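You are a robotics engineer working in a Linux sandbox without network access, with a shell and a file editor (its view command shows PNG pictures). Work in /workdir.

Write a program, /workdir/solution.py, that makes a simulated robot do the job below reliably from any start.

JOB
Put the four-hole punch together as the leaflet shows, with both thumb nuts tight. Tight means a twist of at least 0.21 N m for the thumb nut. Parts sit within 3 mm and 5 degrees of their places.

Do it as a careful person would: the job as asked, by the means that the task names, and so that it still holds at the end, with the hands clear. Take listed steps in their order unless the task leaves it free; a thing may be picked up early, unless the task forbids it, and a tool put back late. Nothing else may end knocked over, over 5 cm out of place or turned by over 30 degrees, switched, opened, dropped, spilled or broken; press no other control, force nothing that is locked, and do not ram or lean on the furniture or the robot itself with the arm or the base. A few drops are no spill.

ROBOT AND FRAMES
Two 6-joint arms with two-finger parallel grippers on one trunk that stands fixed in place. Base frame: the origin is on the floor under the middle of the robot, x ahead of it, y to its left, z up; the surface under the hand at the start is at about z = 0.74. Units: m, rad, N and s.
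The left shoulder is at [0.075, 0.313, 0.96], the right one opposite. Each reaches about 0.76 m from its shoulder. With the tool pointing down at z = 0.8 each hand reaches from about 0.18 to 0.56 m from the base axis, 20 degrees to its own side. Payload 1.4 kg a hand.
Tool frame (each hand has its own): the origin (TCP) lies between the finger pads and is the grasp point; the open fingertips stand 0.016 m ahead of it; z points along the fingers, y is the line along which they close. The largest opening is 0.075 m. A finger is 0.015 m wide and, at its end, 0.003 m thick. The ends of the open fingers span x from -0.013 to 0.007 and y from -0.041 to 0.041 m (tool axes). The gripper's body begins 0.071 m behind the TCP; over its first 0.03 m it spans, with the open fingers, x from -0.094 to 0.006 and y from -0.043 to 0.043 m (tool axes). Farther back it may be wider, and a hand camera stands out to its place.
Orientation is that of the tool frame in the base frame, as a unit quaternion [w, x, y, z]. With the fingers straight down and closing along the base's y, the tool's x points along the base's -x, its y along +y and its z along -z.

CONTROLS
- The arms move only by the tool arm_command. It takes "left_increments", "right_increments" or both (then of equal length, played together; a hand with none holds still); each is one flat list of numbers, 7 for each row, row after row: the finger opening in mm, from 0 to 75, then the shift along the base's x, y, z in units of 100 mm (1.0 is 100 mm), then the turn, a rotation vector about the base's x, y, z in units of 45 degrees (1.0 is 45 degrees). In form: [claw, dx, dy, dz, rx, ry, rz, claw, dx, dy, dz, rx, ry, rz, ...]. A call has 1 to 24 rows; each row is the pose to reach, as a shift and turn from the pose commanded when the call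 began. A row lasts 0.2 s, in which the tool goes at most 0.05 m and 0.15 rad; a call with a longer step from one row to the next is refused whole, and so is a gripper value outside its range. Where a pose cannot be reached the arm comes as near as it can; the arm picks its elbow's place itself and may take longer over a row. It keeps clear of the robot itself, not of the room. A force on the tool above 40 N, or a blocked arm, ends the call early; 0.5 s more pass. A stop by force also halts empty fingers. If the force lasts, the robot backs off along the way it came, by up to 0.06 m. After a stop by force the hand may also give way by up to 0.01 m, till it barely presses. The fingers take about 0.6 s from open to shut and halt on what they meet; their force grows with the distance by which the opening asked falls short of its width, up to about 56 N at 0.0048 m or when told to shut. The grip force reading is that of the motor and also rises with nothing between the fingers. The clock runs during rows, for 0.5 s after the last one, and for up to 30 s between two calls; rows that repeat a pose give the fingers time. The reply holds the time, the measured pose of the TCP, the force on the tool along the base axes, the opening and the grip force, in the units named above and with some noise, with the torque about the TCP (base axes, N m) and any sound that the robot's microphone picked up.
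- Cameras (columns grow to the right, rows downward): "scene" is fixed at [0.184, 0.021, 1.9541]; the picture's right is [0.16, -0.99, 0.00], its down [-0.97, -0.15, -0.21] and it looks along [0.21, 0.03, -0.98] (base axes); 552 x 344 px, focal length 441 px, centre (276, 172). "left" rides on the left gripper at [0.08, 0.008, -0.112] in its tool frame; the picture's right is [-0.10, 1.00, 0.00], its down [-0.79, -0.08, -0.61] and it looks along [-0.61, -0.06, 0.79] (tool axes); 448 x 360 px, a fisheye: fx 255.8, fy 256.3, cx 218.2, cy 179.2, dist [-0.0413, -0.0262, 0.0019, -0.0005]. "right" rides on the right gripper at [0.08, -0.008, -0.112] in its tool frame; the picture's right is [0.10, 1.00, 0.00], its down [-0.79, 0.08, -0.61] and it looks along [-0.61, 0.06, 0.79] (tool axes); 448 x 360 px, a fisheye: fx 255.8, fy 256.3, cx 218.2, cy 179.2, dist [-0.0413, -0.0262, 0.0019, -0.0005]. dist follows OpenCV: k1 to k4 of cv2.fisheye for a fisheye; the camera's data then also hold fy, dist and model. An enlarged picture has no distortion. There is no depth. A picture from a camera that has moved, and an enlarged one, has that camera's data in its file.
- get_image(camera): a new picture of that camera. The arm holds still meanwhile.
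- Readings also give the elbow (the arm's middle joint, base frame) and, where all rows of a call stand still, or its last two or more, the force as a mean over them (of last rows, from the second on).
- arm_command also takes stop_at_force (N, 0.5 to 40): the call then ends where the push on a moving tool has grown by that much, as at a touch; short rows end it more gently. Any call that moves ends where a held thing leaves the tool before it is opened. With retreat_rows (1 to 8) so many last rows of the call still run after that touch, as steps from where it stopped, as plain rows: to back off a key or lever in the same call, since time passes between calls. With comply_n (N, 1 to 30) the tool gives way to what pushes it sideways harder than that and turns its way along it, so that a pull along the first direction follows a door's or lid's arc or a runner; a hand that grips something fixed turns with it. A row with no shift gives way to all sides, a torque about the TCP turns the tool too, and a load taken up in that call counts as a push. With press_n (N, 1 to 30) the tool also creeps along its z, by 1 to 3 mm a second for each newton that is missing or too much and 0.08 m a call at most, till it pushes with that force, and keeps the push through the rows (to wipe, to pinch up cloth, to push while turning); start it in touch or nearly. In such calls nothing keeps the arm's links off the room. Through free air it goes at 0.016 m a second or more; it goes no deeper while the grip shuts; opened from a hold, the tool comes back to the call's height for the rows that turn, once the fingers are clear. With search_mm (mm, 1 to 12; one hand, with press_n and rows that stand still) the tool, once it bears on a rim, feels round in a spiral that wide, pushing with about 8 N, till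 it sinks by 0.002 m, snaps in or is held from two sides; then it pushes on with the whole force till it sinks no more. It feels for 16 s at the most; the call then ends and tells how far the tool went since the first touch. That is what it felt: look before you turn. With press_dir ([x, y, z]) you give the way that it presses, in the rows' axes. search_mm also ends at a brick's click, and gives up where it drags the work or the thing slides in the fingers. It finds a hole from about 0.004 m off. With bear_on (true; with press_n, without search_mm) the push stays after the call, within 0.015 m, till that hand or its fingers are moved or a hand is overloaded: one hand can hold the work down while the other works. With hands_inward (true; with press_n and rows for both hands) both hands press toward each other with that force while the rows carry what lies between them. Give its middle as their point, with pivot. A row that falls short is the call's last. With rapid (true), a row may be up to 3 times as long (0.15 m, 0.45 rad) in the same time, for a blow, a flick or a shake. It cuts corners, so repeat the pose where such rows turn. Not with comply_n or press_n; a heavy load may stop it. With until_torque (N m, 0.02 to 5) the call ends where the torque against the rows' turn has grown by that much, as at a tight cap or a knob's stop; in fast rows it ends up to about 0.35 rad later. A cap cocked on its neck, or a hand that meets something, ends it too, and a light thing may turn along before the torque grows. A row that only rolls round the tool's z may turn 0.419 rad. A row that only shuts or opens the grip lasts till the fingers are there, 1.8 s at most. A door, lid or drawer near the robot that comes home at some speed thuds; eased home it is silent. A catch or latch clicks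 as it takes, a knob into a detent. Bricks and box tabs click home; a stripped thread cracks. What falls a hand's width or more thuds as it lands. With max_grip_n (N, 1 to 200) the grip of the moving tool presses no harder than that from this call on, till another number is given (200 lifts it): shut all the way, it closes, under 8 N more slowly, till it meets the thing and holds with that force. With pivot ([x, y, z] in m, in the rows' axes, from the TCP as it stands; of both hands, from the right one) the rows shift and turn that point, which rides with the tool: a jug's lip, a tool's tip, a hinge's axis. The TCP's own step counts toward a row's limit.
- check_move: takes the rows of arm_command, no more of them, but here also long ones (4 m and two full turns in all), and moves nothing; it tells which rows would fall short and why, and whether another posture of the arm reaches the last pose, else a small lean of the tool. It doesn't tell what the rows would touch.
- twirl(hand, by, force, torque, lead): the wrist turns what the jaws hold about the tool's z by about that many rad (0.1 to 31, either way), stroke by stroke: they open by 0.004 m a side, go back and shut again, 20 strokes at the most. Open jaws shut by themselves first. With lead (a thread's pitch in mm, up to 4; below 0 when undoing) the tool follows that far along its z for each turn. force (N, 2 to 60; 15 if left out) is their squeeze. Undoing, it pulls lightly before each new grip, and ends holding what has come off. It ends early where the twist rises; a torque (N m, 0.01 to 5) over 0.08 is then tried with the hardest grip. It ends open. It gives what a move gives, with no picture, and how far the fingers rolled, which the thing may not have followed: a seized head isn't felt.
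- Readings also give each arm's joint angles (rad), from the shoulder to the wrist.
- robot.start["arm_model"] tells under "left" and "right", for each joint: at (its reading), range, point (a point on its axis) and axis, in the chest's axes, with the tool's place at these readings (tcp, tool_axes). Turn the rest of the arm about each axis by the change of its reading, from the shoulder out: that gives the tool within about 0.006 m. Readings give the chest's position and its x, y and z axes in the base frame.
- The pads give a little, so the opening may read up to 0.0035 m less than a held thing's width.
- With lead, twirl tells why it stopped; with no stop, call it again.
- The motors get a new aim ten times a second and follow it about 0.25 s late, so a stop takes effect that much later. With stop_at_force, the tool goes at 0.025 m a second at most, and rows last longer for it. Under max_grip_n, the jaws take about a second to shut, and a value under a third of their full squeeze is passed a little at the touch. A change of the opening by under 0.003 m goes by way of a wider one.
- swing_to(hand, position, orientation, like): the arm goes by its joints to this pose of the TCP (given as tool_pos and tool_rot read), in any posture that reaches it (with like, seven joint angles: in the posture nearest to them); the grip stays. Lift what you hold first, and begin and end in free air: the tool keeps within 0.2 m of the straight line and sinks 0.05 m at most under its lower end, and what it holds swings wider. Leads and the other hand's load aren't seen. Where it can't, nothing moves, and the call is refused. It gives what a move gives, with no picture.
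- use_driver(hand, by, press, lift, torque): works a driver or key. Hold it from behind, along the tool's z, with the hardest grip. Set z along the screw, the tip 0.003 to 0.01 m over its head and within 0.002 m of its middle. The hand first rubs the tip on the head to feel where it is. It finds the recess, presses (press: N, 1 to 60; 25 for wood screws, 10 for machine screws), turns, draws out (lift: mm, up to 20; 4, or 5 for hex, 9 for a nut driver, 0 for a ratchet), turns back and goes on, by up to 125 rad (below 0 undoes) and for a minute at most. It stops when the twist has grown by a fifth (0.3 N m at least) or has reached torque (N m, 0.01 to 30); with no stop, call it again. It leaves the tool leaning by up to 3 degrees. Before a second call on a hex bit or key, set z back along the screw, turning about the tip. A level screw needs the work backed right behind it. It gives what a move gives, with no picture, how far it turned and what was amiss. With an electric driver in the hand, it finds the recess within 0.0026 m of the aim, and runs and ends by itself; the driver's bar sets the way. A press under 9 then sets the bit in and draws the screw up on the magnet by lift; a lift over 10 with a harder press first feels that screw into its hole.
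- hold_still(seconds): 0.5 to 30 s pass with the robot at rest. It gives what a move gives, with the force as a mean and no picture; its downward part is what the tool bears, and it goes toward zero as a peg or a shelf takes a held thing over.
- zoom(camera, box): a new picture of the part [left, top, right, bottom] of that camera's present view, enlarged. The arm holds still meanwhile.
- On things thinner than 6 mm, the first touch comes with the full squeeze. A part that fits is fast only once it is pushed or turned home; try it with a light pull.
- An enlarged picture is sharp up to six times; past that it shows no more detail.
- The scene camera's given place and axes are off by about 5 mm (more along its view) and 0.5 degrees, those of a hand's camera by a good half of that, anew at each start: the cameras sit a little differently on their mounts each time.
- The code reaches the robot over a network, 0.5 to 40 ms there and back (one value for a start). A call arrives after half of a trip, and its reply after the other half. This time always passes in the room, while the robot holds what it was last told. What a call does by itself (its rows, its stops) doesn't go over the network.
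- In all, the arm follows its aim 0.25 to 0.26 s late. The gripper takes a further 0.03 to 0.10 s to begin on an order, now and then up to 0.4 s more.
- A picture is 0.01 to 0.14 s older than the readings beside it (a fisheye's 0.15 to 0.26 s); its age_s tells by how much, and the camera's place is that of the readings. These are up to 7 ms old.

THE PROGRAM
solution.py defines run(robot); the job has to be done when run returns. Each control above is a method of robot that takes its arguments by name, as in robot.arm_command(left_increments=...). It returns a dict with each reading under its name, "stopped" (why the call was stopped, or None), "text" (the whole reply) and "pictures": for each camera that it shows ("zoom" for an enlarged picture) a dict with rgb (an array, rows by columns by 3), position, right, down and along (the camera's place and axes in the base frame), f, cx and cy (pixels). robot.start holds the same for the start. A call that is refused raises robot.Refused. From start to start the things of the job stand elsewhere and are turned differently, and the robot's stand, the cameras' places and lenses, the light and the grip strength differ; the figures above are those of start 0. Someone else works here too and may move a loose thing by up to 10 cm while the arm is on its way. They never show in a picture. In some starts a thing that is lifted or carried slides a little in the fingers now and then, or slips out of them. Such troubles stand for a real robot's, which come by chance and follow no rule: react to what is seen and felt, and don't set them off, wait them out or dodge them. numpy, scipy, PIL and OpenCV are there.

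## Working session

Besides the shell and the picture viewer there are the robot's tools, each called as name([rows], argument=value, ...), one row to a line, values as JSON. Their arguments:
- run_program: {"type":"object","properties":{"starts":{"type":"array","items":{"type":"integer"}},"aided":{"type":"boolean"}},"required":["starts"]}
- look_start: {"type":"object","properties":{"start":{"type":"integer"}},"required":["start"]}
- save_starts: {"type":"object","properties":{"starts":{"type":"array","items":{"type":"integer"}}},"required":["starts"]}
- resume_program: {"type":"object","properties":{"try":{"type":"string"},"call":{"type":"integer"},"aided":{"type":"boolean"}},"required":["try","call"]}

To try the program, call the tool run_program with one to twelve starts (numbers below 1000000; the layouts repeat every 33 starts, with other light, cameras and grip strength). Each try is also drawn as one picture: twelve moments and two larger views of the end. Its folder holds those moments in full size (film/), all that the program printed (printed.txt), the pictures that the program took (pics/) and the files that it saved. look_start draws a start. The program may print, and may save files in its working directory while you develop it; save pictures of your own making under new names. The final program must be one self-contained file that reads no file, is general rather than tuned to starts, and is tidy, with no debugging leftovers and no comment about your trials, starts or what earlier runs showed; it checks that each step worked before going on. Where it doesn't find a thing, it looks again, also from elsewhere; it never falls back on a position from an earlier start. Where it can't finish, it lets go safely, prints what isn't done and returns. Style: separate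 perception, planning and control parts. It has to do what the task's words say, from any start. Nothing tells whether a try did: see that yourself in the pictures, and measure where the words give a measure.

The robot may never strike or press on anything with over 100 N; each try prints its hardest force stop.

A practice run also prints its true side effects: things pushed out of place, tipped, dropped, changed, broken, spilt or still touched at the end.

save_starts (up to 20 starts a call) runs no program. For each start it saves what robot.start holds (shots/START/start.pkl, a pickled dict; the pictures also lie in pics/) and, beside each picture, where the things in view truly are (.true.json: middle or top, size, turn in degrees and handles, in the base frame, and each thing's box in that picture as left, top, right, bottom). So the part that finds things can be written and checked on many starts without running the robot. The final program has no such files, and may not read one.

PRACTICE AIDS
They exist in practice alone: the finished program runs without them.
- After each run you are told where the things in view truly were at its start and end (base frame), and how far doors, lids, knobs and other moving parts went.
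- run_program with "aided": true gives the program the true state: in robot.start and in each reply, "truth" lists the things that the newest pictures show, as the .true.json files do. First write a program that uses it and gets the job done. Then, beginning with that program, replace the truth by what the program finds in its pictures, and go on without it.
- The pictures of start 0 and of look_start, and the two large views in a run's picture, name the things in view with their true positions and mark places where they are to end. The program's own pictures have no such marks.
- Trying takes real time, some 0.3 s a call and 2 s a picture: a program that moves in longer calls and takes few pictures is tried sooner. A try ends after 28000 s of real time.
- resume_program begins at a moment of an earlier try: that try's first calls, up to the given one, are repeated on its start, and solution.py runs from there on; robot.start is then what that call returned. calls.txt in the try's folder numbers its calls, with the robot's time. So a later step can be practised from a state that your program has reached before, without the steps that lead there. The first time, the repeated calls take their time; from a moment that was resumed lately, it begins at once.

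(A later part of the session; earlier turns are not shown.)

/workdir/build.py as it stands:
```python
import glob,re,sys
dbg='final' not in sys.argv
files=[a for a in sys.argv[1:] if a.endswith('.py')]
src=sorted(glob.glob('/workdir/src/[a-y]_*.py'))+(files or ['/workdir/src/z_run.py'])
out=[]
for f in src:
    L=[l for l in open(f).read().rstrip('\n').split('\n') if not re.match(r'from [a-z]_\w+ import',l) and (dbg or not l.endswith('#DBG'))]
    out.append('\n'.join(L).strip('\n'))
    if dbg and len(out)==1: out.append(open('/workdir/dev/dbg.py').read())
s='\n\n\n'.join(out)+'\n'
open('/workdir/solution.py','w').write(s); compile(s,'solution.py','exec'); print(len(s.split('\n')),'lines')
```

```bash
cd /workdir && cat src/i_handling.py
```

```text
from h_scene import *  #DBG


# =============================================================================
# The job: taking a part up and fitting it
# =============================================================================

@dataclass(frozen=True)
class Step:
    """A step of the leaflet: where along the base its parts go, and how high their lower faces then lie.

    A part first meets its seat at the depth above that.  If it doesn't go over the studs, its seat is
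    shallow, and it first touches a face beside it: so far along and across the punch, and so high.
    """

    kind: Kind
    spots: tuple
    level: float
    depth: float
    beside: tuple = ()

    def seat(self, base, spot):
        """A seat's pose, given the pose of the base."""
        return base @ shift([spot * MM, 0, self.level])


STEPS = (Step(DIE, HOLES, 11 * MM, 7 * MM, (13, 0, 7)),
         Step(BED, (0,), 18 * MM, 48 * MM),
         Step(COLLAR, STUDS, 28 * MM, 38 * MM),
         Step(GUIDE, (0,), 40 * MM, 26 * MM),
         Step(NUT, STUDS, 56 * MM, 10 * MM),
         Step(SPRING, HOLES, 53 * MM, 3 * MM, (11, 0, 3)),
         Step(PIN, HOLES, 42 * MM, 11 * MM, (21, 0, 14)),
         Step(HANDLE, (0,), 85 * MM, 6 * MM, (0, 7, 6)))


class Missing(Setback):
    """A part isn't where it was thought to be."""


class Misfit(Setback):
    """The punch isn't where it was thought to be, or doesn't take a part."""


class Handling:
    """One arm's dealings with one part, from taking it up to letting it go."""

    def __init__(self, scene, arm, thing):
        self.scene, self.arm, self.thing, self.kind = scene, arm, thing, thing.kind
        self.others = scene.besides(thing)
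        self.relief = Relief(self.others)
        self.held = None

    @property
    def carried(self):
        """The held part where it now is."""
        return Thing(self.kind, self.arm.tool @ self.held.place)

    @property
    def holding(self):
        return self.arm.grip == 0 and -6 * MM < self.arm.opening - self.kind.width < 1.5 * MM

    def opening_at(self, tool):
        return opening_for(self.arm.model, self.relief, tool, self.kind)

    def approach(self, tool):
        """Look at the part on the way down to a tool pose, and return that pose for where the part truly is."""
        arm, thing = self.arm, self.thing
        width = 75 * MM if self.kind.small else 0.4
        arm.travel(raised(tool, 0.1), Relief(self.scene.things), grip=OPEN)
        shots = [arm.look(thing.middle, width)]
        hover = next(height for height in np.arange(HOVER, 0.11, 0.01) if height > 0.09 or Relief(
            self.scene.things).room(arm.model, raised(tool, height)[None], OPEN)[0] > 2 * MM)
        arm.glide(raised(tool, hover), 0.12)
        shots.append(arm.look(thing.middle, width))
        keep('pre', shots, kind=self.kind.name, place=thing.place)  #DBG
        place = (small_part_closely if self.kind.small else bar_closely)(views_of(shots), thing, self.others)
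        show('pre', views_of(shots), [Thing(self.kind, thing.place if place is None else place)])  #DBG
        if place is None:
            if not self.scene.doubts(thing):
                raise Missing(f"the {self.kind.name} has gone from its place", thing)
            return tool
        motion = place @ inverse(thing.place)
        log(' delta', twist_between(thing.place, place) * 1e3, truth_near(Thing(self.kind, place)))  #DBG
        thing.place = place
        if np.linalg.norm(turn_vector(motion)) > 0.2:
            raise Setback(f"the {self.kind.name} lies differently")
        return motion @ tool

    def take(self, tool):
        """Grip the part and lift it."""
        arm = self.arm
        opening = self.opening_at(tool)
        tool = self.approach(tool)
        arm.glide(raised(tool, 25 * MM), settle=True, grip=opening)
        arm.land(tool, 0.05)
        arm.set_grip(0)
        log(' closed', arm.opening, arm.reading('gripper_force'), 'miss', twist_between(arm.tool, tool) * 1e3)  #DBG
        if not self.holding:
            raise Missing(f"the fingers missed the {self.kind.name}", self.thing)
        self.held = Thing(self.kind, inverse(arm.tool) @ self.thing.place)
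        self.held.place[1, 3] -= self.held.bulk[1]
        arm.burden = self.kind.weight
        arm.rise(30 * MM)
        self.look_in_hand()

    def rake(self, stroke):
        """Draw the part along with the shut fingertips."""
        arm = self.arm
        tool = self.approach(stroke.tool)
        arm.set_grip(0)
        arm.glide(raised(tool, 20 * MM), settle=True)
        arm.land(tool)
        arm.land(shift(stroke.way) @ tool, 0.03)
        log(' raked', stroke.way * 1e3, twist_between(arm.goal, arm.tool) * 1e3, arm.reading('wrist_force'))  #DBG
        self.thing.place = shift(40 * MM * unit(stroke.way)) @ self.thing.place
        arm.land(raised(shift(-6 * MM * unit(stroke.way)) @ arm.goal, 12 * MM))
        arm.rise(HOVER)

    def look_in_hand(self):
        """See how the part sits in the fingers."""
        if not self.holding:
            raise Setback(f"the {self.kind.name} has slipped from the fingers")
        width = 2.2 * max(self.kind.width, 0.6 * self.kind.shape.height) + 10 * MM if self.kind.small else 0.3
        shot = self.arm.look(self.carried.middle, width)
        keep('held', [shot], kind=self.kind.name, place=self.held.place)  #DBG
        fit = pose_in_hand(shot, self.held)
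        log(' held', self.held.middle * 1e3, twist_between(self.held.place, fit.place) * 1e3, '%.2f' % fit.share, truth_near(Thing(self.kind, shot.tool @ fit.place)))  #DBG
        if fit.share > 0.4:
            self.held.place = fit.place

    def tool_for(self, station):
        cost, tool = setting_down(self.arm.model, self.relief, self.held, station)
        if np.isinf(cost):
            raise Setback(f"the {self.kind.name} can't be put down as it is held")
        return tool

    def bring(self, tool):
        """Carry the part to a tool pose."""
        self.arm.travel(tool, self.relief, self.held, settle=not self.kind.small)
        if not self.kind.small:
            self.arm.balance()

    def let_go(self):
        self.thing.place, self.held = self.carried.place, None
        self.arm.release(self.opening_at(self.arm.goal))
        self.arm.rise(HOVER)

    def put_aside(self, station):
        """Set the part down on the table."""
        self.bring(raised(self.tool_for(station), 25 * MM))
        self.look_in_hand()
        tool = self.tool_for(station)
        self.arm.glide(raised(tool, 8 * MM), settle=self.kind is PIN)
        self.arm.land(raised(tool, -3 * MM), 0.025, 1.0)
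        self.let_go()
        self.thing.place = min(station.place @ symmetries(self.kind),
                               key=lambda place: np.linalg.norm(twist_between(place, self.thing.place)))

    def give_up(self):
        """Put the part on the table if it is still held, and lift the empty hand."""
        arm = self.arm
        if self.held and self.holding:
            arm.rise(max(0, TABLE + 95 * MM - self.carried.corners[:, 2].min()), 0.04)
            self.look_in_hand()
            station = Planner([arm.model], self.thing, self.others, self.scene.bare).way_out(arm.model, self.held)
            if station is None:
                raise Unfinished(f"there is no room to put the {self.kind.name} down")
            self.put_aside(station)
            return
        if self.held:
            log(' lost at', self.carried.middle * 1e3, 'from', self.thing.middle * 1e3, 'opening', arm.opening)  #DBG
            self.thing.place, self.held = resting(self.carried, self.others), None
        arm.release(min(OPEN, max(arm.grip, self.kind.width + 8 * MM)))
        arm.rise(max(0, TABLE + 0.13 - arm.goal[2, 3]))


class Checking:
    """One arm looks at the punch, and at a part that belongs on one of its seats."""

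    def __init__(self, scene, arm, thing, step, spot):
        self.scene, self.arm, self.thing, self.step, self.spot = scene, arm, thing, step, spot
        self.kind = step.kind
        self.punch = as_one([part for part in scene.punch if part is not thing])

    @property
    def seat(self):
        return self.step.seat(self.punch.place, self.spot)

    def look_at_punch(self, point, width, reach, hiding):
        """See where the punch lies from here; return the shot, or None if the punch isn't seen."""
        shot = self.arm.look(point, width)
        spread = [0.005, 0.005, 1.5 * reach, reach, reach, 0.003]
        keep('ref', [shot], kind=self.kind.name, place=self.punch.place, hiding=[(t.kind.name, t.place) for t in hiding], punch=[(t.kind.name, t.place) for t in self.scene.punch if t is not self.thing])  #DBG
        fit = locate(shot.views(), self.punch.shape, self.punch.place, spread, reach, hiding)
        show('ref', shot.views(), [Thing(self.punch.kind, fit.place)] + hiding, '%.2f' % fit.share)  #DBG
        log(' ref %.2f %.0f' % (fit.share, fit.length * 1e3), twist_between(self.seat, self.step.seat(fit.place, self.spot)) * 1e3, 'sd', np.sqrt(np.diag(np.linalg.inv(fit.information + np.diag(1 / np.square(spread))))) * 1e3)  #DBG
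        if fit.share < 0.45:
            return None
        self.punch.place = fit.place
        return shot

    def view_from_here(self):
        """The views of the seat, with their cameras placed in the punch's frame."""
        part = Thing(self.kind, self.seat)
        shot = self.look_at_punch(part.middle, 0.13 if self.kind.small else 0.4, 7 * MM, [part])
        return [view.moved(inverse(self.punch.place)) for view in shot.views()] if shot else []

    def next_lookout(self, views):
        eyes = [carry(self.punch.place, view.eye) for view in views]
        return lookout(self.arm.model, Relief(self.scene.things), self.arm.goal, Thing(self.kind, self.seat),
                       self.seat[:3, 1], eyes)

    def part_in(self, views):
        """The part as the views show it in the punch's frame, and whether it sits; None if it isn't seen."""
        seated = Thing(self.kind, self.step.seat(pose(), self.spot))
        heights = np.arange(-28 * MM if self.kind is PIN else 0, self.step.depth + 3 * MM, 2 * MM)
        fit = on_or_off_seat(views, seated, [Thing(self.punch.kind, pose())], heights)
        part = Thing(self.kind, fit.place)
        dump('done%04d' % (DBG['n'] + 1), dict(views=[(v.rgb, v.focal, v.centre, v.camera, v.masked) for v in views], kind=self.kind.name, spot=self.spot, punch=[(t.kind.name, inverse(self.scene.base.place) @ t.place) for t in self.scene.punch if t is not self.thing], truth=DBG['robot'].truth)); n = show('done', views, [part], '%.2f' % fit.share)  #DBG
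        log(' done', self.kind.name, n, len(views), '%.2f' % fit.share, twist_between(seated.place, fit.place) * 1e3, sits_like(part, seated), truth_near(Thing(self.kind, self.punch.place @ fit.place)))  #DBG
        return (part, sits_like(part, seated)) if fit.share > 0.4 else (None, False)

    def check(self, views):
        """Make sure that the part lies on its seat, by views from two sides, and from a third if in doubt."""
        part = None
        for _ in range(3):
            cost, tool = self.next_lookout(views)
            if np.isfinite(cost):
                self.arm.travel(tool, Relief(self.scene.things), grip=OPEN)
                views = views + self.view_from_here()
            if len(views) > 1:
                part, sits = self.part_in(views)
                if sits:
                    return
                if len(views) > 2:
                    break
        if not views:
            raise Misfit("the punch isn't seen")
        if part is None:
            raise Missing(f"the {self.kind.name} isn't seen on its seat", self.thing)
        self.thing.place = self.punch.place @ part.place
        raise Setback(f"the {self.kind.name} doesn't sit right")


class Fitting(Checking):
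    """Brings a held part onto its seat."""

    # For each try: by how much the aim lies farther from the camera, and the radius, push and drag of the rubbing.
    TRIES = ((0, 5 * MM, 3.0, 1.5), (2 * MM, 6 * MM, 3.5, 2.2), (-2 * MM, 4 * MM, 3.0, 0.8),
             (-3 * MM, 8 * MM, 3.5, 2.0), (3 * MM, 7 * MM, 4.5, 3.5))
    PLAY = 1.5 * MM

    def __init__(self, handling, step, spot):
        super().__init__(handling.scene, handling.arm, handling.thing, step, spot)
        self.handling = handling
        self.on_studs = not step.beside

    @property
    def clear(self):
        """The height over the seat at which the part is clear of everything."""
        return 37 * MM if self.kind is PIN else self.step.depth

    @property
    def inside(self):
        """The height over the seat below which the part has surely found its way in."""
        return self.step.depth - 8 * MM if self.on_studs else 0.6 * self.step.depth

    @property
    def sight_line(self):
        return unit(self.seat[:3, 3] - (self.arm.goal @ self.arm.model.mount)[:3, 3])

    def find_punch(self, point, width):
        """Look for the punch with the part in hand, more widely if need be."""
        hiding = [self.handling.carried]
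        if not any(self.look_at_punch(point, scale * width, scale * 7 * MM, hiding) for scale in (1, 2)):
            raise Misfit("the punch isn't seen")

    def seated_pose(self, now):
        """The part's pose on its seat that takes the least turn from a present one."""
        if not self.kind.small:
            return min(self.seat @ symmetries(self.kind), key=lambda place: np.abs(twist_between(place, now)).sum())
        flipped = now[2, 2] < 0
        upright = rotation_onto(now[:3, 2], -UP if flipped else UP) @ now[:3, :3]
        return pose(upright, self.seat[:3, 3] + flipped * self.kind.shape.height * UP)

    def tool(self):
        """The tool pose that puts the part on its seat."""
        held = self.handling.held.place
        return self.seated_pose(self.arm.goal @ held) @ inverse(held)

    def heights(self, part):
        """How far the part's two ends are above its seat, in the order of the studs."""
        ends = part.shape.middle + np.outer(STUDS, [not self.kind.small, 0, 0]) * MM
        ends = carry(inverse(self.seat) @ part.place, ends)
        return ends[ends[:, 0].argsort(), 2] - part.shape.middle[2]

    def gaps(self):
        """How far the held part's ends still are above its seat; a bar may have swung in the fingers."""
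        if not (self.kind.small and self.handling.holding):
            self.handling.look_in_hand()
        log('  gap', self.heights(self.handling.carried) * 1e3, rel(self.arm, self.tool(), self.handling.held), self.arm.reading('wrist_force'))  #DBG
        return self.heights(self.handling.carried)

    def to_one_side(self, tool, along, across):
        """A tool pose shifted along and across the punch, to the side with more room; inward if both have it."""
        ways = np.outer([-1, 1] if self.spot > 0 else [1, -1], self.seat[:3, :2] @ [along, across])
        return roomiest(self.arm.model, self.handling.relief, shift(ways) @ tool, self.handling.held)

    def arrive(self):
        """Bring the part over its seat; a bar, which would hide it, stops beside it first."""
        handling, seat = self.handling, self.seat
        hover = raised(handling.tool_for(Station(seat)), self.clear + 20 * MM)
        if self.kind.small:
            handling.bring(hover)
            return
        aside = self.to_one_side(hover, 0, 0.1)
        handling.bring(aside)
        self.find_punch(seat[:3, 3] + 0.1 * (aside - hover)[:3, 3], 0.3)
        self.arm.glide(raised(self.tool(), self.clear + 15 * MM), 0.12)

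    def line_up(self):
        self.handling.look_in_hand()
        point = self.seat[:3, 3] + self.step.depth * UP
        if self.kind.small:
            self.find_punch(point, 0.16)
        elif self.kind is not BED:
            self.look_at_punch(point, 0.3, 2 * MM, [self.handling.carried])

    def sound(self):
        """Touch the face beside the seat with the part, and put the seat where that shows it to be.

        A single picture errs mostly along its line of sight, so the seat moves partly along that.
        """
        arm, (along, across, height) = self.arm, np.multiply(self.step.beside, MM)
        touch = self.to_one_side(raised(self.tool(), height), along, across)
        above = max(self.clear, height) - height + 9 * MM
        arm.follow(np.concatenate([line(arm.goal, raised(touch, above)),
                                   line(raised(touch, above), raised(touch, 8 * MM))]), 0.08)
        for beyond in (6 * MM, 11 * MM):
            arm.land(raised(touch, -beyond), 0.025)
            misses = self.gaps() - height
            if misses.mean() > 3.5 * MM - beyond:
                break
        else:
            raise Misfit(f"the {self.kind.name} finds nothing beside its seat")
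        arm.glide(raised(touch, misses.mean() + above))
        ray = self.sight_line
        slide = (misses.mean() + self.PLAY) * ray[2] / (ray[2] ** 2 + 0.8) * ray[:2] * self.kind.small
        log('  sound', misses * 1e3, 'ray', ray * 100, 'slide', slide * 1e3)  #DBG
        lean = -np.diff(misses)[0] / np.ptp(STUDS) / MM * self.seat[:3, 1]
        motion = twisted(self.seat, np.r_[lean, slide, misses.mean()]) @ inverse(self.seat)
        self.punch.place = motion @ self.punch.place

    def below(self, height):
        """The tool pose straight under or over the present one that has the part so high over its seat."""
        tool, held = self.tool(), self.handling.held
        drift = self.handling.carried.middle - carry(tool @ held.place, held.shape.middle)
        return shift(np.r_[0.8 * drift[:2], height]) @ tool

    def sink(self):
        """Follow the part down for as long as it goes, and return the height of its upper end.

        Where it catches on the way down its studs, it is wiggled ever more widely.
        """
        top, stalls, stuck = self.gaps().max(), 0, 0
        stride = 16 * MM if self.kind.small else 9 * MM
        lowest = -9 * MM if self.kind is PIN else -3 * MM
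        while lowest + 5 * MM < top < self.step.depth - 3 * MM:
            goal = self.below(max(top - stride, lowest))
            if self.on_studs:
                self.arm.wiggle(goal, (2 + 0.8 * stuck) * MM, 0.5, 23 if stuck else 0)
            else:
                self.arm.land(goal, 0.03, 0.5)
            before, top = top, self.gaps().max()
            stuck = stuck + 1 if before - top < 3 * MM else 0
            stalls += stuck > 0
            if stuck and not (self.on_studs and 5 * MM < top < self.inside and stalls < 7 and stuck < 5):
                break
        return top

    def find_way_in(self, farther, radius, press, drag):
        """Lower the part, and rub it about if it doesn't drop in at once; True once it is in its seat."""
        arm, depth = self.arm, self.step.depth
        home = shift(farther * unit(self.sight_line * [1, 1, 0])) @ self.tool()
        arm.glide(raised(home, self.clear + 6 * MM), settle=True)
        log('  settled', rel(arm, self.tool(), self.handling.held))  #DBG
        if self.kind is PIN:
            radius *= 0.6
            arm.land(raised(home, self.clear - 7 * MM), 0.02)
            if self.gaps().max() > self.clear - 3.5 * MM:
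                return False
        arm.land(raised(home, depth - 7 * MM), 0.025, 0.5)
        top = self.sink()
        if top > self.inside:
            touch = raised(home, np.clip(top, depth - 6 * MM, depth + 6 * MM) if self.on_studs else depth)
            arm.feel(touch, self.handling.carried.middle, radius, press, drag, 0 if self.kind.small else 0.03)
            arm.land(self.below(min(top, depth + 6 * MM) - 7 * MM), 0.02, 0.5)
            top = self.sink()
        if self.kind is PIN and top < -5.5 * MM:
            raise Misfit("the pin finds no spring to rest on")
        return top < (7 * MM if self.on_studs else self.inside)

    def fit(self):
        self.arrive()
        for way in self.TRIES:
            self.line_up()
            if not self.on_studs:
                self.sound()
            if self.find_way_in(*way):
                self.handling.let_go()
                return
            self.arm.glide(self.below(self.clear + 20 * MM))
        self.arm.model.failures.append(self.tool())
        raise Misfit(f"the {self.kind.name} doesn't go into its seat")
```

```bash
cd /workdir && cat src/h_scene.py src/j_nuts.py src/y_job.py src/z_run.py
```

```text
from g_arm import *  #DBG


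# =============================================================================
# The job: what lies where
# =============================================================================

class Unfinished(Exception):
    """The job can't be carried on."""


class Scene:
    """Keeps track of the things on the table by looking at them with the hands' cameras."""

    # Bearing, radius, height, yaw and pitch of the poses from which an arm surveys its half of the table.
    VIEWPOINTS = ((0.9, 0.24, 0.9, -1.2, 0.2), (0.7, 0.24, 0.94, -0.6, 0.1), (0.5, 0.4, 0.94, -1.2, -0.1),
                  (0.5, 0.48, 0.9, -1.2, 0.3), (0.3, 0.52, 0.94, -0.6, 0.5), (0.3, 0.48, 0.94, 1.2, 0.5),
                  (0.3, 0.36, 0.94, 0.9, 0.1), (-0.2, 0.36, 0.9, 1.2, 0.2), (-0.2, 0.52, 0.94, 0.3, 0.5),
                  (-0.2, 0.44, 0.94, -1.2, 0.1), (-0.5, 0.48, 0.94, -0.9, 0.4), (-0.8, 0.32, 0.98, 0.9, -0.1))
    TILES = ((30, 30, 230, 230), (206, 30, 406, 230))

    def __init__(self, arms):
        self.arms = arms
        self.things = [Thing(TRUNK, on_table(0, 0, 0))]
        self.bare = None
        self.vacated = []
        self.remarks = []

    def all(self, *kinds):
        return [thing for thing in self.things if thing.kind in kinds]

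    def besides(self, *things):
        return [thing for thing in self.things if thing not in things]

    @property
    def base(self):
        return self.all(BASE)[0]

    @property
    def punch(self):
        return [self.base] + [thing for thing in self.things if thing.seated]

    def doubts(self, thing):
        """How often a part has been missed at a thing's place."""
        return sum(np.linalg.norm((point - thing.middle)[:2]) < 12 * MM for point in self.vacated)

    def chances(self):
        """How likely a part is at each place: on the table top and a little more, and less where one was missed."""
        chart = Chart(2 * MM)
        chances = np.float32(cv2.dilate(np.uint8(self.bare), chart.disc(10 * MM)))
        for point in self.vacated:
            chances *= 1 - 0.55 * cv2.circle(0 * chances, chart.pixels(point).astype(int).tolist(), 7, 1, -1)
        return chances * (chances > 0.05)

    def first_shots(self, arm):
        """Survey an arm's half of the table, and find its camera's mount and its wrist's offsets."""
        shots, mounted = [], False
        for viewpoint in self.VIEWPOINTS:
            arm.swing(arm.pose_at(*viewpoint))
            if not mounted:
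                arm.set_grip(55 * MM)
                arm.pause()
                mounted = fit_mount(arm.look(arm.tool[:3, 3], 90 * MM))
                arm.set_grip(OPEN)
            arm.pause()
            shots.append(arm.shoot(self.TILES))
        arm.swing(arm.rest)
        arm.model.table = table_colour(views_of(shots))
        align_wrist(arm.model, shots)
        return shots

    def survey(self):
        """Find everything, and the arms' errors with it."""
        for arm in self.arms:
            arm.swing(arm.rest)
        shots = [shot for arm in self.arms for shot in self.first_shots(arm)]
        models = [arm.model for arm in self.arms]
        self.things += find_coloured_bars(models, shots, self.things)
        if not self.all(BASE):
            raise Unfinished("the base isn't seen")
        self.bare = bare_table(shots)
        self.things += filter(None, [find_leaflet(shots, self.things)])
        self.things += filter(None, [find_bar(shots, GUIDE, self.things, self.bare, heights=[0])])
        calibrate(models, sight(shots, self.all(*BARS), 6 * MM))
        self.things += find_racks(shots, self.things)
        self.things += find_small_parts(shots, self.things, self.missing(), self.chances())
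        for t in self.things: log('thing', t.kind.name, t.middle * 1e3, 'yaw %.0f tilt %.0f' % (np.degrees(yaw_of(t.place)), np.degrees(t.tilt)))  #DBG
        for a in self.arms: log('errors', a.model.errors * 1e3)  #DBG

    def clear_for(self, model):
        """Take the other arm out of the way of the one with this model, and return the latter."""
        arm, other = self.arms if self.arms[0].model is model else self.arms[::-1]
        other.park(Relief(self.things))
        return arm

    def look_round(self, arm):
        """Survey an arm's half of the table again."""
        shots = []
        self.clear_for(arm.model)
        arm.travel(arm.pose_at(*self.VIEWPOINTS[0]), Relief(self.things), grip=OPEN)
        for viewpoint in self.VIEWPOINTS:
            arm.swing(arm.pose_at(*viewpoint))
            arm.pause()
            shots.append(arm.shoot(self.TILES))
        return shots

    def missing(self):
        """How many of each kind of part are not accounted for."""
        counts = {kind: kind.count - len(self.all(kind)) for kind in BARS + SMALL_PARTS}
        return {kind: count for kind, count in counts.items() if count}

    def arms_nearest(self, thing):
        return sorted(self.arms, key=lambda arm: -arm.outward * thing.middle[1])

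    def search(self, kind, gone):
        """Forget the parts that have gone, and look for all that are missing until those of a kind turn up."""
        gone, shots = [thing for thing in gone if thing in self.things], []
        self.vacated += [thing.middle for thing in gone]
        kinds = {kind} | {thing.kind for thing in gone}
        for arm in self.arms_nearest((gone or [self.base])[0]):
            shots += self.look_round(arm)
            self.things = self.besides(*gone)
            keep('search', shots, things=[(t.kind.name, t.place, t.seated) for t in self.things]); DBG['n'] += 1; before = list(self.things)  #DBG
            for bar in BARS:
                if bar in self.missing():
                    hints = [thing.place for thing in gone if thing.kind is bar]
                    self.things += filter(None, [find_bar(shots, bar, self.things, self.bare, hints=hints)])
            self.things += find_small_parts(shots, self.things, self.missing(), self.chances())
            for t in self.besides(*before): log('found', t.kind.name, t.middle * 1e3, 'tilt %.0f' % np.degrees(t.tilt), truth_near(t))  #DBG
            if not kinds & set(self.missing()):
                return

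    def move_punch(self, place):
        motion = on_table(*place[:2, 3], yaw_of(place)) @ inverse(self.base.place)
        for thing in self.punch:
            thing.place = motion @ thing.place

    def find_punch(self):
        """Look where the punch stands now."""
        punch, shots = self.punch, []
        for arm in self.arms_nearest(self.base):
            shots += self.look_round(arm)
            keep('punch', shots, things=[(t.kind.name, t.place, t.seated) for t in self.things]); DBG['n'] += 1  #DBG
            place = find_punch(shots, punch, self.besides(*punch), self.bare)
            if place is not None:
                self.move_punch(place)
                return
from i_handling import *  #DBG


class Screwing(Fitting):
    """Starts a thumb nut on its stud, runs it down stroke by stroke, and tightens it."""

    LEAD = 1.25 * MM
    MOST_TURNS = 11
    WIDE = NUT.width + 16 * MM
    LIGHT_GRIP = 15
    # The joints' friction adds up to 0.1 N m to the twist that is read.
    AIMED_TWIST, LEAST_TWIST = 0.42, 0.34

    def stroke(self, tool):
        """The poses that a tool pose takes on the widest stroke about the stud, a quarter radian apart."""
        point = self.seat[:3, 3]
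        first, last = widest_stroke(self.arm.model, self.handling.relief, tool, point, self.WIDE)
        if first - last < 1.2 or angle_between(tool[:3, 2], -UP) > 0.38:
            raise Setback("the thumb nut can't be turned as it is held")
        angles = np.linspace(first, last, 2 + int((first - last) / 0.25))
        return raised(spun(tool, point, angles), (angles - first) / (2 * np.pi) * self.LEAD)

    def arrive(self):
        tool = self.stroke(self.handling.tool_for(Station(self.seat)))[0]
        self.handling.bring(raised(tool, self.clear + 20 * MM))

    def note(self, text):  #DBG
        a = self.arm; log('  nut', text, 'open %.1f' % (a.opening * 1e3), 'grip', a.reading('gripper_force'), 'moment', a.reading('moment'), 'tcp', (a.tool[:3, 3] - self.seat[:3, 3]) * 1e3, 'yaw %.1f' % np.degrees(yaw_of(a.tool)))  #DBG

    def start_thread(self):
        """Set the nut on the stud and turn it until a light pull no longer lifts it.

        Returns the stroke at a height at which the fingers can hold the nut all the way down.
        """
        arm, depth = self.arm, self.step.depth
        for attempt, (farther, radius, press, drag) in enumerate(self.TRIES[:4]):
            self.line_up()
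            stroke = self.stroke(self.tool())
            tools = shift(farther * unit(self.sight_line * [1, 1, 0]) + (depth - 3 * MM) * UP) @ stroke
            arm.follow(raised(tools[:1], 9 * MM), settle=True)
            arm.land(tools[0], 0.02, 1.5)
            self.note('landed')  #DBG
            if attempt:
                arm.feel(raised(tools[0], 3 * MM), self.seat[:3, 3], 0.7 * radius, press, drag, rows=23)
                self.note('felt')  #DBG
            arm.trace(np.concatenate([line(a, b)[[4, 9]] for a, b in zip(tools, tools[1:])]), -2.0 * UP)
            self.note('turned %d' % len(tools))  #DBG
            before = arm.tool
            arm.land(raised(before, 9 * MM), 0.02)
            self.note('pulled')  #DBG
            if arm.tool[2, 3] - before[2, 3] < 3.5 * MM:
                arm.land(before)
                return raised(stroke, before[2, 3] - stroke[-1, 2, 3] - 6 * MM)
            arm.rise(17 * MM)
            arm.follow(raised(tools[::-1], 23 * MM))
        raise Misfit("the thumb nut doesn't take on its thread")

    def turn_back(self, tools, force):
        """Let the nut go, and grip it again at the start of a stroke."""
        arm = self.arm
        arm.release(self.WIDE)
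        now = np.linalg.norm(twist_between(arm.goal, tools), axis=1).argmin()
        arm.play(arm.aims(np.concatenate([tools[now::-1], tools[:1]])), tools[0], rapid=True)
        arm.set_grip(0, max_grip_n=force)
        if not self.handling.holding:
            raise Setback("the fingers missed the thumb nut on its stud")

    def run_down(self, tools):
        """Turn the nut through a stroke with a light grip; False if the twist rose on the way."""
        self.turn_back(tools, self.LIGHT_GRIP)
        try:
            self.arm.play(self.arm.aims(tools[1:]), tools[-1], rapid=True, until_torque=0.2)
        except Stopped:
            self.note('stopped')  #DBG
            return False
        self.note('stroke')  #DBG
        return True

    def tighten(self, tools):
        """Turn the nut in small steps with the hardest grip; True once the twist shows that it is tight."""
        arm, twists = self.arm, []
        self.turn_back(tools, arm.FULL_GRIP)
        for tool in spun(tools[0], self.seat[:3, 3], -0.04 * np.arange(1, 26)):
            arm.play([arm.aims(tool)] * 2, tool)
            twists.append(arm.reading("moment")[2])
            if twists[-1] > self.AIMED_TWIST:
                break
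        log('  twists', twists); self.note('tight')  #DBG
        return twists[-1] > self.AIMED_TWIST or np.mean(twists[-3:]) > self.LEAST_TWIST

    def screw_down(self, tools):
        """Turn the nut stroke by stroke until it is tight; after a setback, grip it a little lower."""
        setbacks, strokes = 0, int(2 * np.pi * self.MOST_TURNS / (0.24 * len(tools)))
        for stroke in range(strokes + 3):
            try:
                if (stroke >= strokes or not self.run_down(tools)) and self.tighten(tools):
                    log('  nut turns %.1f' % (stroke * 0.24 * len(tools) / 6.28))  #DBG
                    return True
            except Setback as setback:  #DBG
                log('  nut setback', setback.args[0])  #DBG
                setbacks, tools = setbacks + 1, raised(tools, -2 * MM * (setbacks < 2))  #DBG
            except Setback:
                setbacks, tools = setbacks + 1, raised(tools, -2 * MM * (setbacks < 2))
        return False

    def fit(self):
        self.arrive()
        tools = self.start_thread()
        self.thing.place, self.handling.held = self.seat, None
        tight = self.screw_down(tools)
        self.arm.release(self.WIDE)
        self.arm.rise(HOVER)
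        if not tight:
            raise Unfinished("a thumb nut doesn't come tight")

    def check(self, views):
        """A nut that has come tight is not taken off again; if it isn't seen to be down, that is reported."""
        try:
            super().check(views)
        except Setback as doubt:
            log('DOUBT', doubt.args[0])  #DBG
            self.scene.remarks.append(doubt.args[0])
from j_nuts import *  #DBG


# =============================================================================
# The job: the leaflet's steps
# =============================================================================

class Job:
    """Works through the steps, and tries again after a setback."""

    MOST_MOVES = 14
    # Where a part of one kind doesn't fit, those of another kind are looked at again.
    RESTS_ON = {BED: DIE, GUIDE: COLLAR, PIN: SPRING, HANDLE: PIN}

    def __init__(self, scene):
        self.scene = scene
        self.handling = None

    def part_on(self, step, spot):
        seat = step.seat(self.scene.base.place, spot)
        return next((thing for thing in self.scene.punch[1:] if np.allclose(thing.place, seat, atol=MM)), None)

    def seats(self, step):
        """The free seats of a step, by their spots."""
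        return {spot: step.seat(self.scene.base.place, spot) for spot in step.spots if not self.part_on(step, spot)}

    def open_steps(self):
        return [step for step in STEPS if self.seats(step)]

    def choose(self, step, goals):
        """The loose part that is the easiest to bring to a goal, and its first move or stroke."""
        scene = self.scene
        planners = [Planner([arm.model for arm in scene.arms], thing, scene.besides(thing), scene.bare)
                    for thing in scene.all(step.kind) if not thing.seated]
        choices = [(planner.first_move(goals), planner.thing) for planner in planners]
        if step.kind.small and not any(move for move, _ in choices):
            choices = [(planner.raking(), planner.thing) for planner in planners]
        if not any(move for move, _ in choices):
            raise Missing(f"no {step.kind.name} is within reach", *[planner.thing for planner in planners])
        return min((choice for choice in choices if choice[0]), key=lambda choice: choice[0].cost)

    def fit(self, step, spot):
        """Fit the held part and look at it; should it slip, it may still have dropped into its seat."""
        handling = self.handling
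        fitting = (Screwing if step.kind is NUT else Fitting)(handling, step, spot)
        try:
            fitting.fit()
        except Setback:
            if handling.holding or handling.held is None or step.kind is NUT:
                raise
            if np.linalg.norm((handling.carried.middle - fitting.seat[:3, 3])[:2]) > 15 * MM:
                raise
            handling.give_up()
        self.handling = None
        self.confirm(fitting, fitting.view_from_here())

    def confirm(self, checking, views):
        """Count a part as seated if pictures show it so, and follow the punch if they show that it has shifted."""
        scene, thing = self.scene, checking.thing
        thing.seated = False
        checking.check(views)
        if np.linalg.norm((checking.punch.bounds - as_one(scene.punch).bounds)[:, :2], axis=1).max() > 12 * MM:
            log('PUNCH MOVED', twist_between(scene.base.place, checking.punch.place) * 1e3)  #DBG
            scene.move_punch(checking.punch.place)
        thing.place, thing.seated = checking.step.seat(scene.base.place, checking.spot), True

    def review(self, step):
        """Look again at the parts that those of a step are to rest on."""
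        for earlier in STEPS:
            for spot in earlier.spots if earlier.kind is self.RESTS_ON.get(step.kind) else ():
                thing = self.part_on(earlier, spot)
                if thing and not (spot in step.spots and self.part_on(step, spot)):
                    checking = min((Checking(self.scene, arm, thing, earlier, spot) for arm in self.scene.arms),
                                   key=lambda checking: checking.next_lookout([])[0])
                    self.scene.clear_for(checking.arm.model)
                    self.confirm(checking, [])

    def move_one(self, step):
        """Bring one part nearer to a free seat; True if it now sits there."""
        goals = {spot: Station(seat, final=True) for spot, seat in self.seats(step).items()}
        move, thing = self.choose(step, list(goals.values()))
        arm = self.scene.clear_for(move.model)
        log('PICK', step.kind.name, arm.side, thing.middle * 1e3, 'tilt %.0f' % np.degrees(thing.tilt), 'cost %.1f' % move.cost, 'pitch %.0f' % np.degrees(angle_between(move.tool[:3, 2], -UP)), 'elbow %.2f' % arm.model.posture(move.tool)[2], 'rake' if isinstance(move, Stroke) else 'final' if move.station.final else 'relay')  #DBG
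        self.handling = Handling(self.scene, arm, thing)
        arm.model.failures.append(move.tool)
        if isinstance(move, Stroke):
            self.handling.rake(move)
            arm.model.failures.pop()
        else:
            self.handling.take(move.tool)
            arm.model.failures.pop()
            if move.station.final:
                self.fit(step, next(spot for spot, goal in goals.items() if goal is move.station))
                log('SEATED', step.kind.name)  #DBG
            else:
                self.handling.put_aside(move.station)
        self.handling = None
        return thing.seated

    def empty_hand(self):
        if self.handling:
            self.handling.give_up()
            self.handling = None

    def recover(self, setback):
        """Empty the hand after a setback, and look for what has gone."""
        self.empty_hand()
        if isinstance(setback, Misfit):
            self.scene.find_punch()
            self.review(self.open_steps()[0])
        if isinstance(setback, Missing):
            self.scene.search(self.open_steps()[0].kind, setback.args[1:])

    def assemble(self):
        setback, moves = None, 0
        while self.open_steps():
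            try:
                if setback:
                    self.recover(setback)
                setback = None
                moves = 0 if self.move_one(self.open_steps()[0]) else moves + 1
            except Setback as trouble:
                log('SETBACK', trouble.args[0])  #DBG
                setback, moves = trouble, moves + 1
            if moves > self.MOST_MOVES:
                raise Unfinished(setback.args[0] if setback else "a part can't be brought to its seat")

    def stand_clear(self):
        """Put down whatever is held, and take both hands away from the punch."""
        for action in [self.empty_hand] * 2 + [lambda arm=arm: arm.park(Relief(self.scene.things))
                                               for arm in self.scene.arms]:
            try:
                action()
            except (Setback, Unfinished) as trouble:
                print(f"While standing clear: {trouble.args[0]}.")
def run(robot):
    scene = Scene([Arm(robot, side) for side in ("left", "right")])
    robot, scene = begin(robot); log('start', which_start(robot) if robot.truth else '?')  #DBG
    job = Job(scene)
    try:
        scene.survey()
        checkpoint('survey', scene)  #DBG
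        job.assemble()
    except (Setback, Unfinished) as trouble:
        log('FAILED', trouble.args[0])  #DBG
        left = ", ".join(step.kind.name for step in (job.open_steps() if scene.all(BASE) else STEPS))
        print(f"Not finished: {trouble.args[0]}. Still to be fitted: {left}.")
    else:
        print("The punch is put together, and both thumb nuts are tight.")
    for remark in scene.remarks:
        print(f"In doubt: {remark}.")
    job.stand_clear()
    log('END', 'peak', peak()); checkpoint('end', scene)  #DBG
```

```bash
cd /workdir && cat dev/fake.py dev/dbg.py
```

```text
import sys; sys.path.insert(0,'/workdir/dev'); import lib, close
import sol; from sol import *
def fake_scene(run='019_start7'):
    scene=close.load(run); spy=DBG['robot']; arms={a.side:a for a in scene.arms}
    pic=pickle.load(open('/workdir/runs/025_start7/dbg/held0002.pkl','rb'))['shots'][0][3][0]
    class Fake:
        Refused=Exception; width=0.02; t=0; stuck=False
        def __init__(s): s.aim={k:a.aim.copy() for k,a in arms.items()}; s.grip={k:.075 for k in arms}; s.start=spy.start
        def reply(s):
            r=dict(spy.start); r.update(stopped=None,text='',time=s.t)
            for k in arms:
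                r[k+'_tool_pos']=s.aim[k][:3,3]; r[k+'_tool_rot']=Rotation.from_matrix(s.aim[k][:3,:3]).as_quat(scalar_first=True); r[k+'_gripper_width']=s.grip[k] or s.width
            return r
        def arm_command(s,**kw):
            for k in arms:
                if k+'_increments' in kw:
                    R=np.reshape(kw[k+'_increments'],(-1,7)); assert 1<=len(R)<=24 and (R[:,0]>=0).all() and (R[:,0]<=75.0001).all()
                    P=twisted(s.aim[k],np.c_[R[:,4:]*np.pi/4,R[:,1:4]/10]); Q=np.concatenate([s.aim[k][None],P]); d=twist_between(Q[:-1],Q[1:]); f=3 if kw.get('rapid') else 1
                    assert np.linalg.norm(d[:,:3],axis=1).max()<.15*f and np.linalg.norm(d[:,3:],axis=1).max()<.05*f, d
                    s.aim[k]=P[-1]; s.grip[k]=R[-1,0]/1e3; s.t+=.5+.2*len(R)
            return s.reply()
        def swing_to(s,hand,position,orientation,like): s.aim[hand]=pose(Rotation.from_quat(orientation,scalar_first=True).as_matrix(),position); s.t+=2; return s.reply()
        def hold_still(s,seconds): s.t+=seconds; return s.reply()
        def zoom(s,camera,box):
            assert 0<=box[0]<box[2]<=448 and 0<=box[1]<box[3]<=360,box
            C=s.aim[camera]@arms[camera].given_mount; p=dict(pic); p.update(right=C[:3,0],down=C[:3,1],along=C[:3,2],position=C[:3,3],f=300); return dict(pictures=dict(zoom=p),time=s.t)
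    spy.r=Fake()
    real=sol.refine
    def refine(views,shape,place,*a,**k):
        f=real(views,shape,place,*a,**k); return Fit(place,f.information,0.9,0.3)
    sol.refine=refine
    sol.locate=lambda views,shape,place,spread,reach,others=(),swing=0,level=True: refine(views,shape,place,spread,reach,others)
    def near(views,thing,others): spy.r.width=thing.kind.width-.001; return thing.place
    sol.small_part_closely=sol.bar_closely=near
    return scene
if __name__=='__main__':
    scene=fake_scene(*sys.argv[1:]); DBG['twist']=2; job=Job(scene); open('/tmp/w/log.txt','w')
    Arm.SLACK=Arm.SLACK*0; land=Arm.land
    def fake_land(s,goal,speed=.04,press=0):
        f=sys._getframe(1); n=f.f_code.co_name
        if n=='start_thread' and speed==.02 and not press: return
        if n=='sound': goal=f.f_locals['touch']
        if n=='sink' and f.f_locals['self'].kind is PIN: goal=raised(goal,.005)
        land(s,goal,speed,press)
    Arm.land=fake_land
    Screwing.AIMED_TWIST=-1; Screwing.MOST_TURNS=2
    job.assemble(); job.stand_clear(); print(DBG['t'],DBG['calls'],time.process_time())
import os, pickle, time
cv2.setNumThreads(1)
np.set_printoptions(precision=1, suppress=True, linewidth=200)
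DBG = dict(n=0, robot=None, t=0.0, dir='.')
def log(*a):
    with open(DBG['dir'] + '/log.txt', 'a') as f: print('%5.0f %4.0f %4d' % (DBG['t'], time.process_time(), DBG.get('calls', 0)), *a, file=f)
def overlay(view, items=(), text=''):
    im = view.rgb.copy()
    edge = cv2.morphologyEx(view.masked.astype(np.uint8), cv2.MORPH_GRADIENT, np.ones((2, 2), np.uint8)) > 0
    im[edge] = (0, 160, 255)
    for k, t in enumerate(items):
        for u in Trace.of(view, t.shape, t.place, [o for o in items if o is not t]).pixels:
            cv2.circle(im, (int(u[0] * 8), int(u[1] * 8)), 5, [(255, 0, 255), (0, 255, 0), (0, 255, 255)][k % 3], -1, shift=3)
    cv2.putText(im, text, (3, 14), 0, 0.45, (255, 0, 0), 1)
    return im
def show(tag, views, items=(), text=''):
    DBG['n'] += 1
    os.makedirs(DBG['dir'] + '/dbg', exist_ok=True)
    ims = [overlay(v, items, text) for v in views]; h = max(i.shape[0] for i in ims)
    cv2.imwrite(DBG['dir'] + '/dbg/%04d_%s.jpg' % (DBG['n'], tag), np.hstack([np.pad(i, ((0, h - i.shape[0]), (0, 0), (0, 0))) for i in ims])[:, :, ::-1], [cv2.IMWRITE_JPEG_QUALITY, 85])
    return DBG['n']
def dump(name, obj):
    os.makedirs(DBG['dir'] + '/dbg', exist_ok=True)
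    pickle.dump(obj, open(DBG['dir'] + '/dbg/' + name + '.pkl', 'wb'))
class Spy:
    def __init__(s, robot): s.r = robot; s.start = robot.start; s.Refused = robot.Refused; s.truth = robot.start.get('truth'); DBG['calls'] = 0
    def __getattr__(s, k):
        def f(**kw):
            DBG['calls'] += 1
            r = getattr(s.r, k)(**kw); DBG['t'] = r.get('time', DBG['t']); s.truth = r.get('truth', s.truth); s.last = r
            extra = [l for l in r.get('text', '').split('\n') if k not in ('zoom', 'get_image') and not l.startswith(('left_', 'right_', 'time', 'chest')) and l.strip() and 'joints allow' not in l]
            if extra: log('  reply', k, extra)
            return r
        return f

def KINDS(): return {k.name: k for k in BARS + SMALL_PARTS + (DIE_RACK, PIN_RACK, LEAFLET, TRUNK)}
TRUE_NAMES = {'base': 'punch base', 'paper bed': 'paper bed', 'handle bar': 'press bar', 'guide bar': 'guide bar', 'die': 'punch die', 'spring': 'return spring', 'pin': 'punch pin', 'collar': 'spacer collar', 'thumb nut': 'thumb nut'}
def truth_near(thing):
    T = [t for t in (DBG['robot'].truth or []) if t['name'] == TRUE_NAMES.get(thing.kind.name)]
    if not T: return 'no truth'
    t = min(T, key=lambda t: np.linalg.norm(t['centre'] - thing.middle))
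    return 'truth %s tilt %s yaw %s err %s' % (np.multiply(t['centre'], 1e3), t.get('tilt'), t.get('yaw'), (thing.middle - t['centre']) * 1e3)
def checkpoint(tag, scene, **extra):
    n = DBG['calls']; log('CHECKPOINT', tag, 'call', n)
    dump('ck_%s' % tag, dict(call=n, extra=extra, start=DBG['start'], bare=np.packbits(scene.bare), things=[(t.kind.name, t.place, t.seated) for t in scene.things],
         arms=[(a.model.errors, a.model.mount, a.model.table, a.aim, a.grip, a.goal, a.burden, a.trim, {k: v for k, v in a.reply.items() if k != 'pictures'}) for a in scene.arms]))
def begin(robot, resume=None):
    robot = DBG['robot'] = Spy(robot); DBG['start'] = robot.start
    if not resume: return robot, Scene([Arm(robot, s) for s in ('left', 'right')])
    D = pickle.load(open('/workdir/runs/%s/dbg/ck_%s.pkl' % resume, 'rb')); now = robot.start; DBG['start'] = robot.start = D['start']; DBG['calls'] = D['call']
    scene = Scene([Arm(robot, s) for s in ('left', 'right')])
    for a, d in zip(scene.arms, D['arms']):
        a.model.errors, a.model.mount, a.model.table, a.aim, a.grip = d[:5]; a.reply = d[-1]; a.goal = a.model.true(a.aim)
        if len(d) > 6: a.goal, a.burden, a.trim = d[5:8]
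    scene.things = [Thing(KINDS()[n], p, s) for n, p, s in D['things']]; scene.bare = np.unpackbits(D['bare']).reshape(Chart(.002).shape) > 0
    DBG['extra'] = D.get('extra')
    return robot, scene
def keep(tag, shots, **kw):
    dump('%s%04d' % (tag, DBG['n'] + 1), dict(shots=[(s.model.kinematics.shoulder[1] > 0, s.posture, s.opening, s.pictures) for s in shots], truth=DBG['robot'].truth, **kw))
def rel(arm, tool, held):
    place = tool @ held.place; t = twist_between(place, arm.tool @ held.place); R = place[:3, :3] if not held.kind.small else about(2, yaw_of(tool) + np.pi)
    return np.r_[t[:3] @ R, t[3:] @ R] * 1e3
def which_start(robot):
    T = robot.start.get('truth') or []; P = np.array([t['centre'] for t in T]); best = (9, -1)
    for s in range(20):
        import json; Q = json.load(open('/workdir/dev/starts.json'))[str(s)]
        d = np.median(np.linalg.norm(P[:, None] - np.array(Q), axis=2).min(1)); best = min(best, (d, s))
    return best[1]
def peak():
    import resource; return resource.getrusage(resource.RUSAGE_SELF).ru_maxrss // 1024
```

```bash
cd /workdir && cat dev/lib.py dev/close.py | head -80; mkdir -p /tmp/w; python3 build.py final && python3 -m pyflakes solution.py 2>&1 | head; python3 build.py && (time OMP_NUM_THREADS=1 timeout 550 python3 dev/fake.py 030_start0 2>&1 | tail -20)
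```

```text
import sys,glob,re,types
def load(upto='y'):
    src=[f for f in sorted(glob.glob('/workdir/src/[a-y]_*.py')) if f.split('/')[-1][0]<=upto]
    m=types.ModuleType('sol'); sys.modules['sol']=m
    for i,f in enumerate(src):
        exec(compile(re.sub(r'(?m)^from [a-z]_\w+ import.*$','',open(f).read()),f,'exec'),m.__dict__)
        if i==0: exec(compile(open('/workdir/dev/dbg.py').read(),'dbg','exec'),m.__dict__)
    import os; m.DBG['dir']=os.environ.get('WDIR','/tmp/w'); os.makedirs('/tmp/w',exist_ok=True)
    return m
load()
import sys; sys.path.insert(0,'/workdir/dev'); import lib
from sol import *
class R: pass
def load(run,tag='survey'):
    D=pickle.load(open('/workdir/runs/%s/dbg/ck_%s.pkl'%(run,tag),'rb')); r=R(); r.start=D['start']; r.Refused=Exception
    return begin(r,(run,tag))[1]
if __name__=='__main__':
    s=int(sys.argv[1]); run='021_start%d'%s; scene=load(run); C=pickle.load(open('/workdir/runs/%s/dbg/close.pkl'%run,'rb'))
    for side,i,post,op,pics,truth,tool in C:
        arm=[a for a in scene.arms if a.side==side][0]; t=scene.things[i]; DBG['robot'].truth=truth
        if not t.kind.small: continue
        V=Shot(arm.model,post,op,pics).views(); I=Inspection(V,scene.besides(t))
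        b=carry(t.place,[0,0,t.shape.cylinders[-1,2:4].mean()])
        g=I.identify(b,[t.kind])
        n=show('c',V,[g.thing] if g else [],'%s p%.0f'%(t.kind.name,np.degrees(np.arccos(-tool[2,2]))))
        print(s,n,t.kind.name,'tilt %.0f'%np.degrees(t.tilt),' | '.join('t%.0f %.0f c%.2f e%.2f' % (np.degrees(g.thing.tilt), g.evidence, g.colour, g.edges) for g in I.ranking[:3]), (g.thing.middle-t.middle)*1e3 if g else None)
2891 lines
python3.13: No module named pyflakes
3025 lines
Traceback (most recent call last):
  File "/workdir/dev/fake.py", line 47, in <module>
    job.assemble(); job.stand_clear(); print(DBG['t'],DBG['calls'],time.process_time())
    ~~~~~~~~~~~~^^
  File "/workdir/src/y_job.py", line 126, in assemble
    raise Unfinished(setback.args[0] if setback else "a part can't be brought to its seat")
sol.Unfinished: the pin finds no spring to rest on
real	2m8.571s
user	2m7.511s
sys	0m0.957s
```

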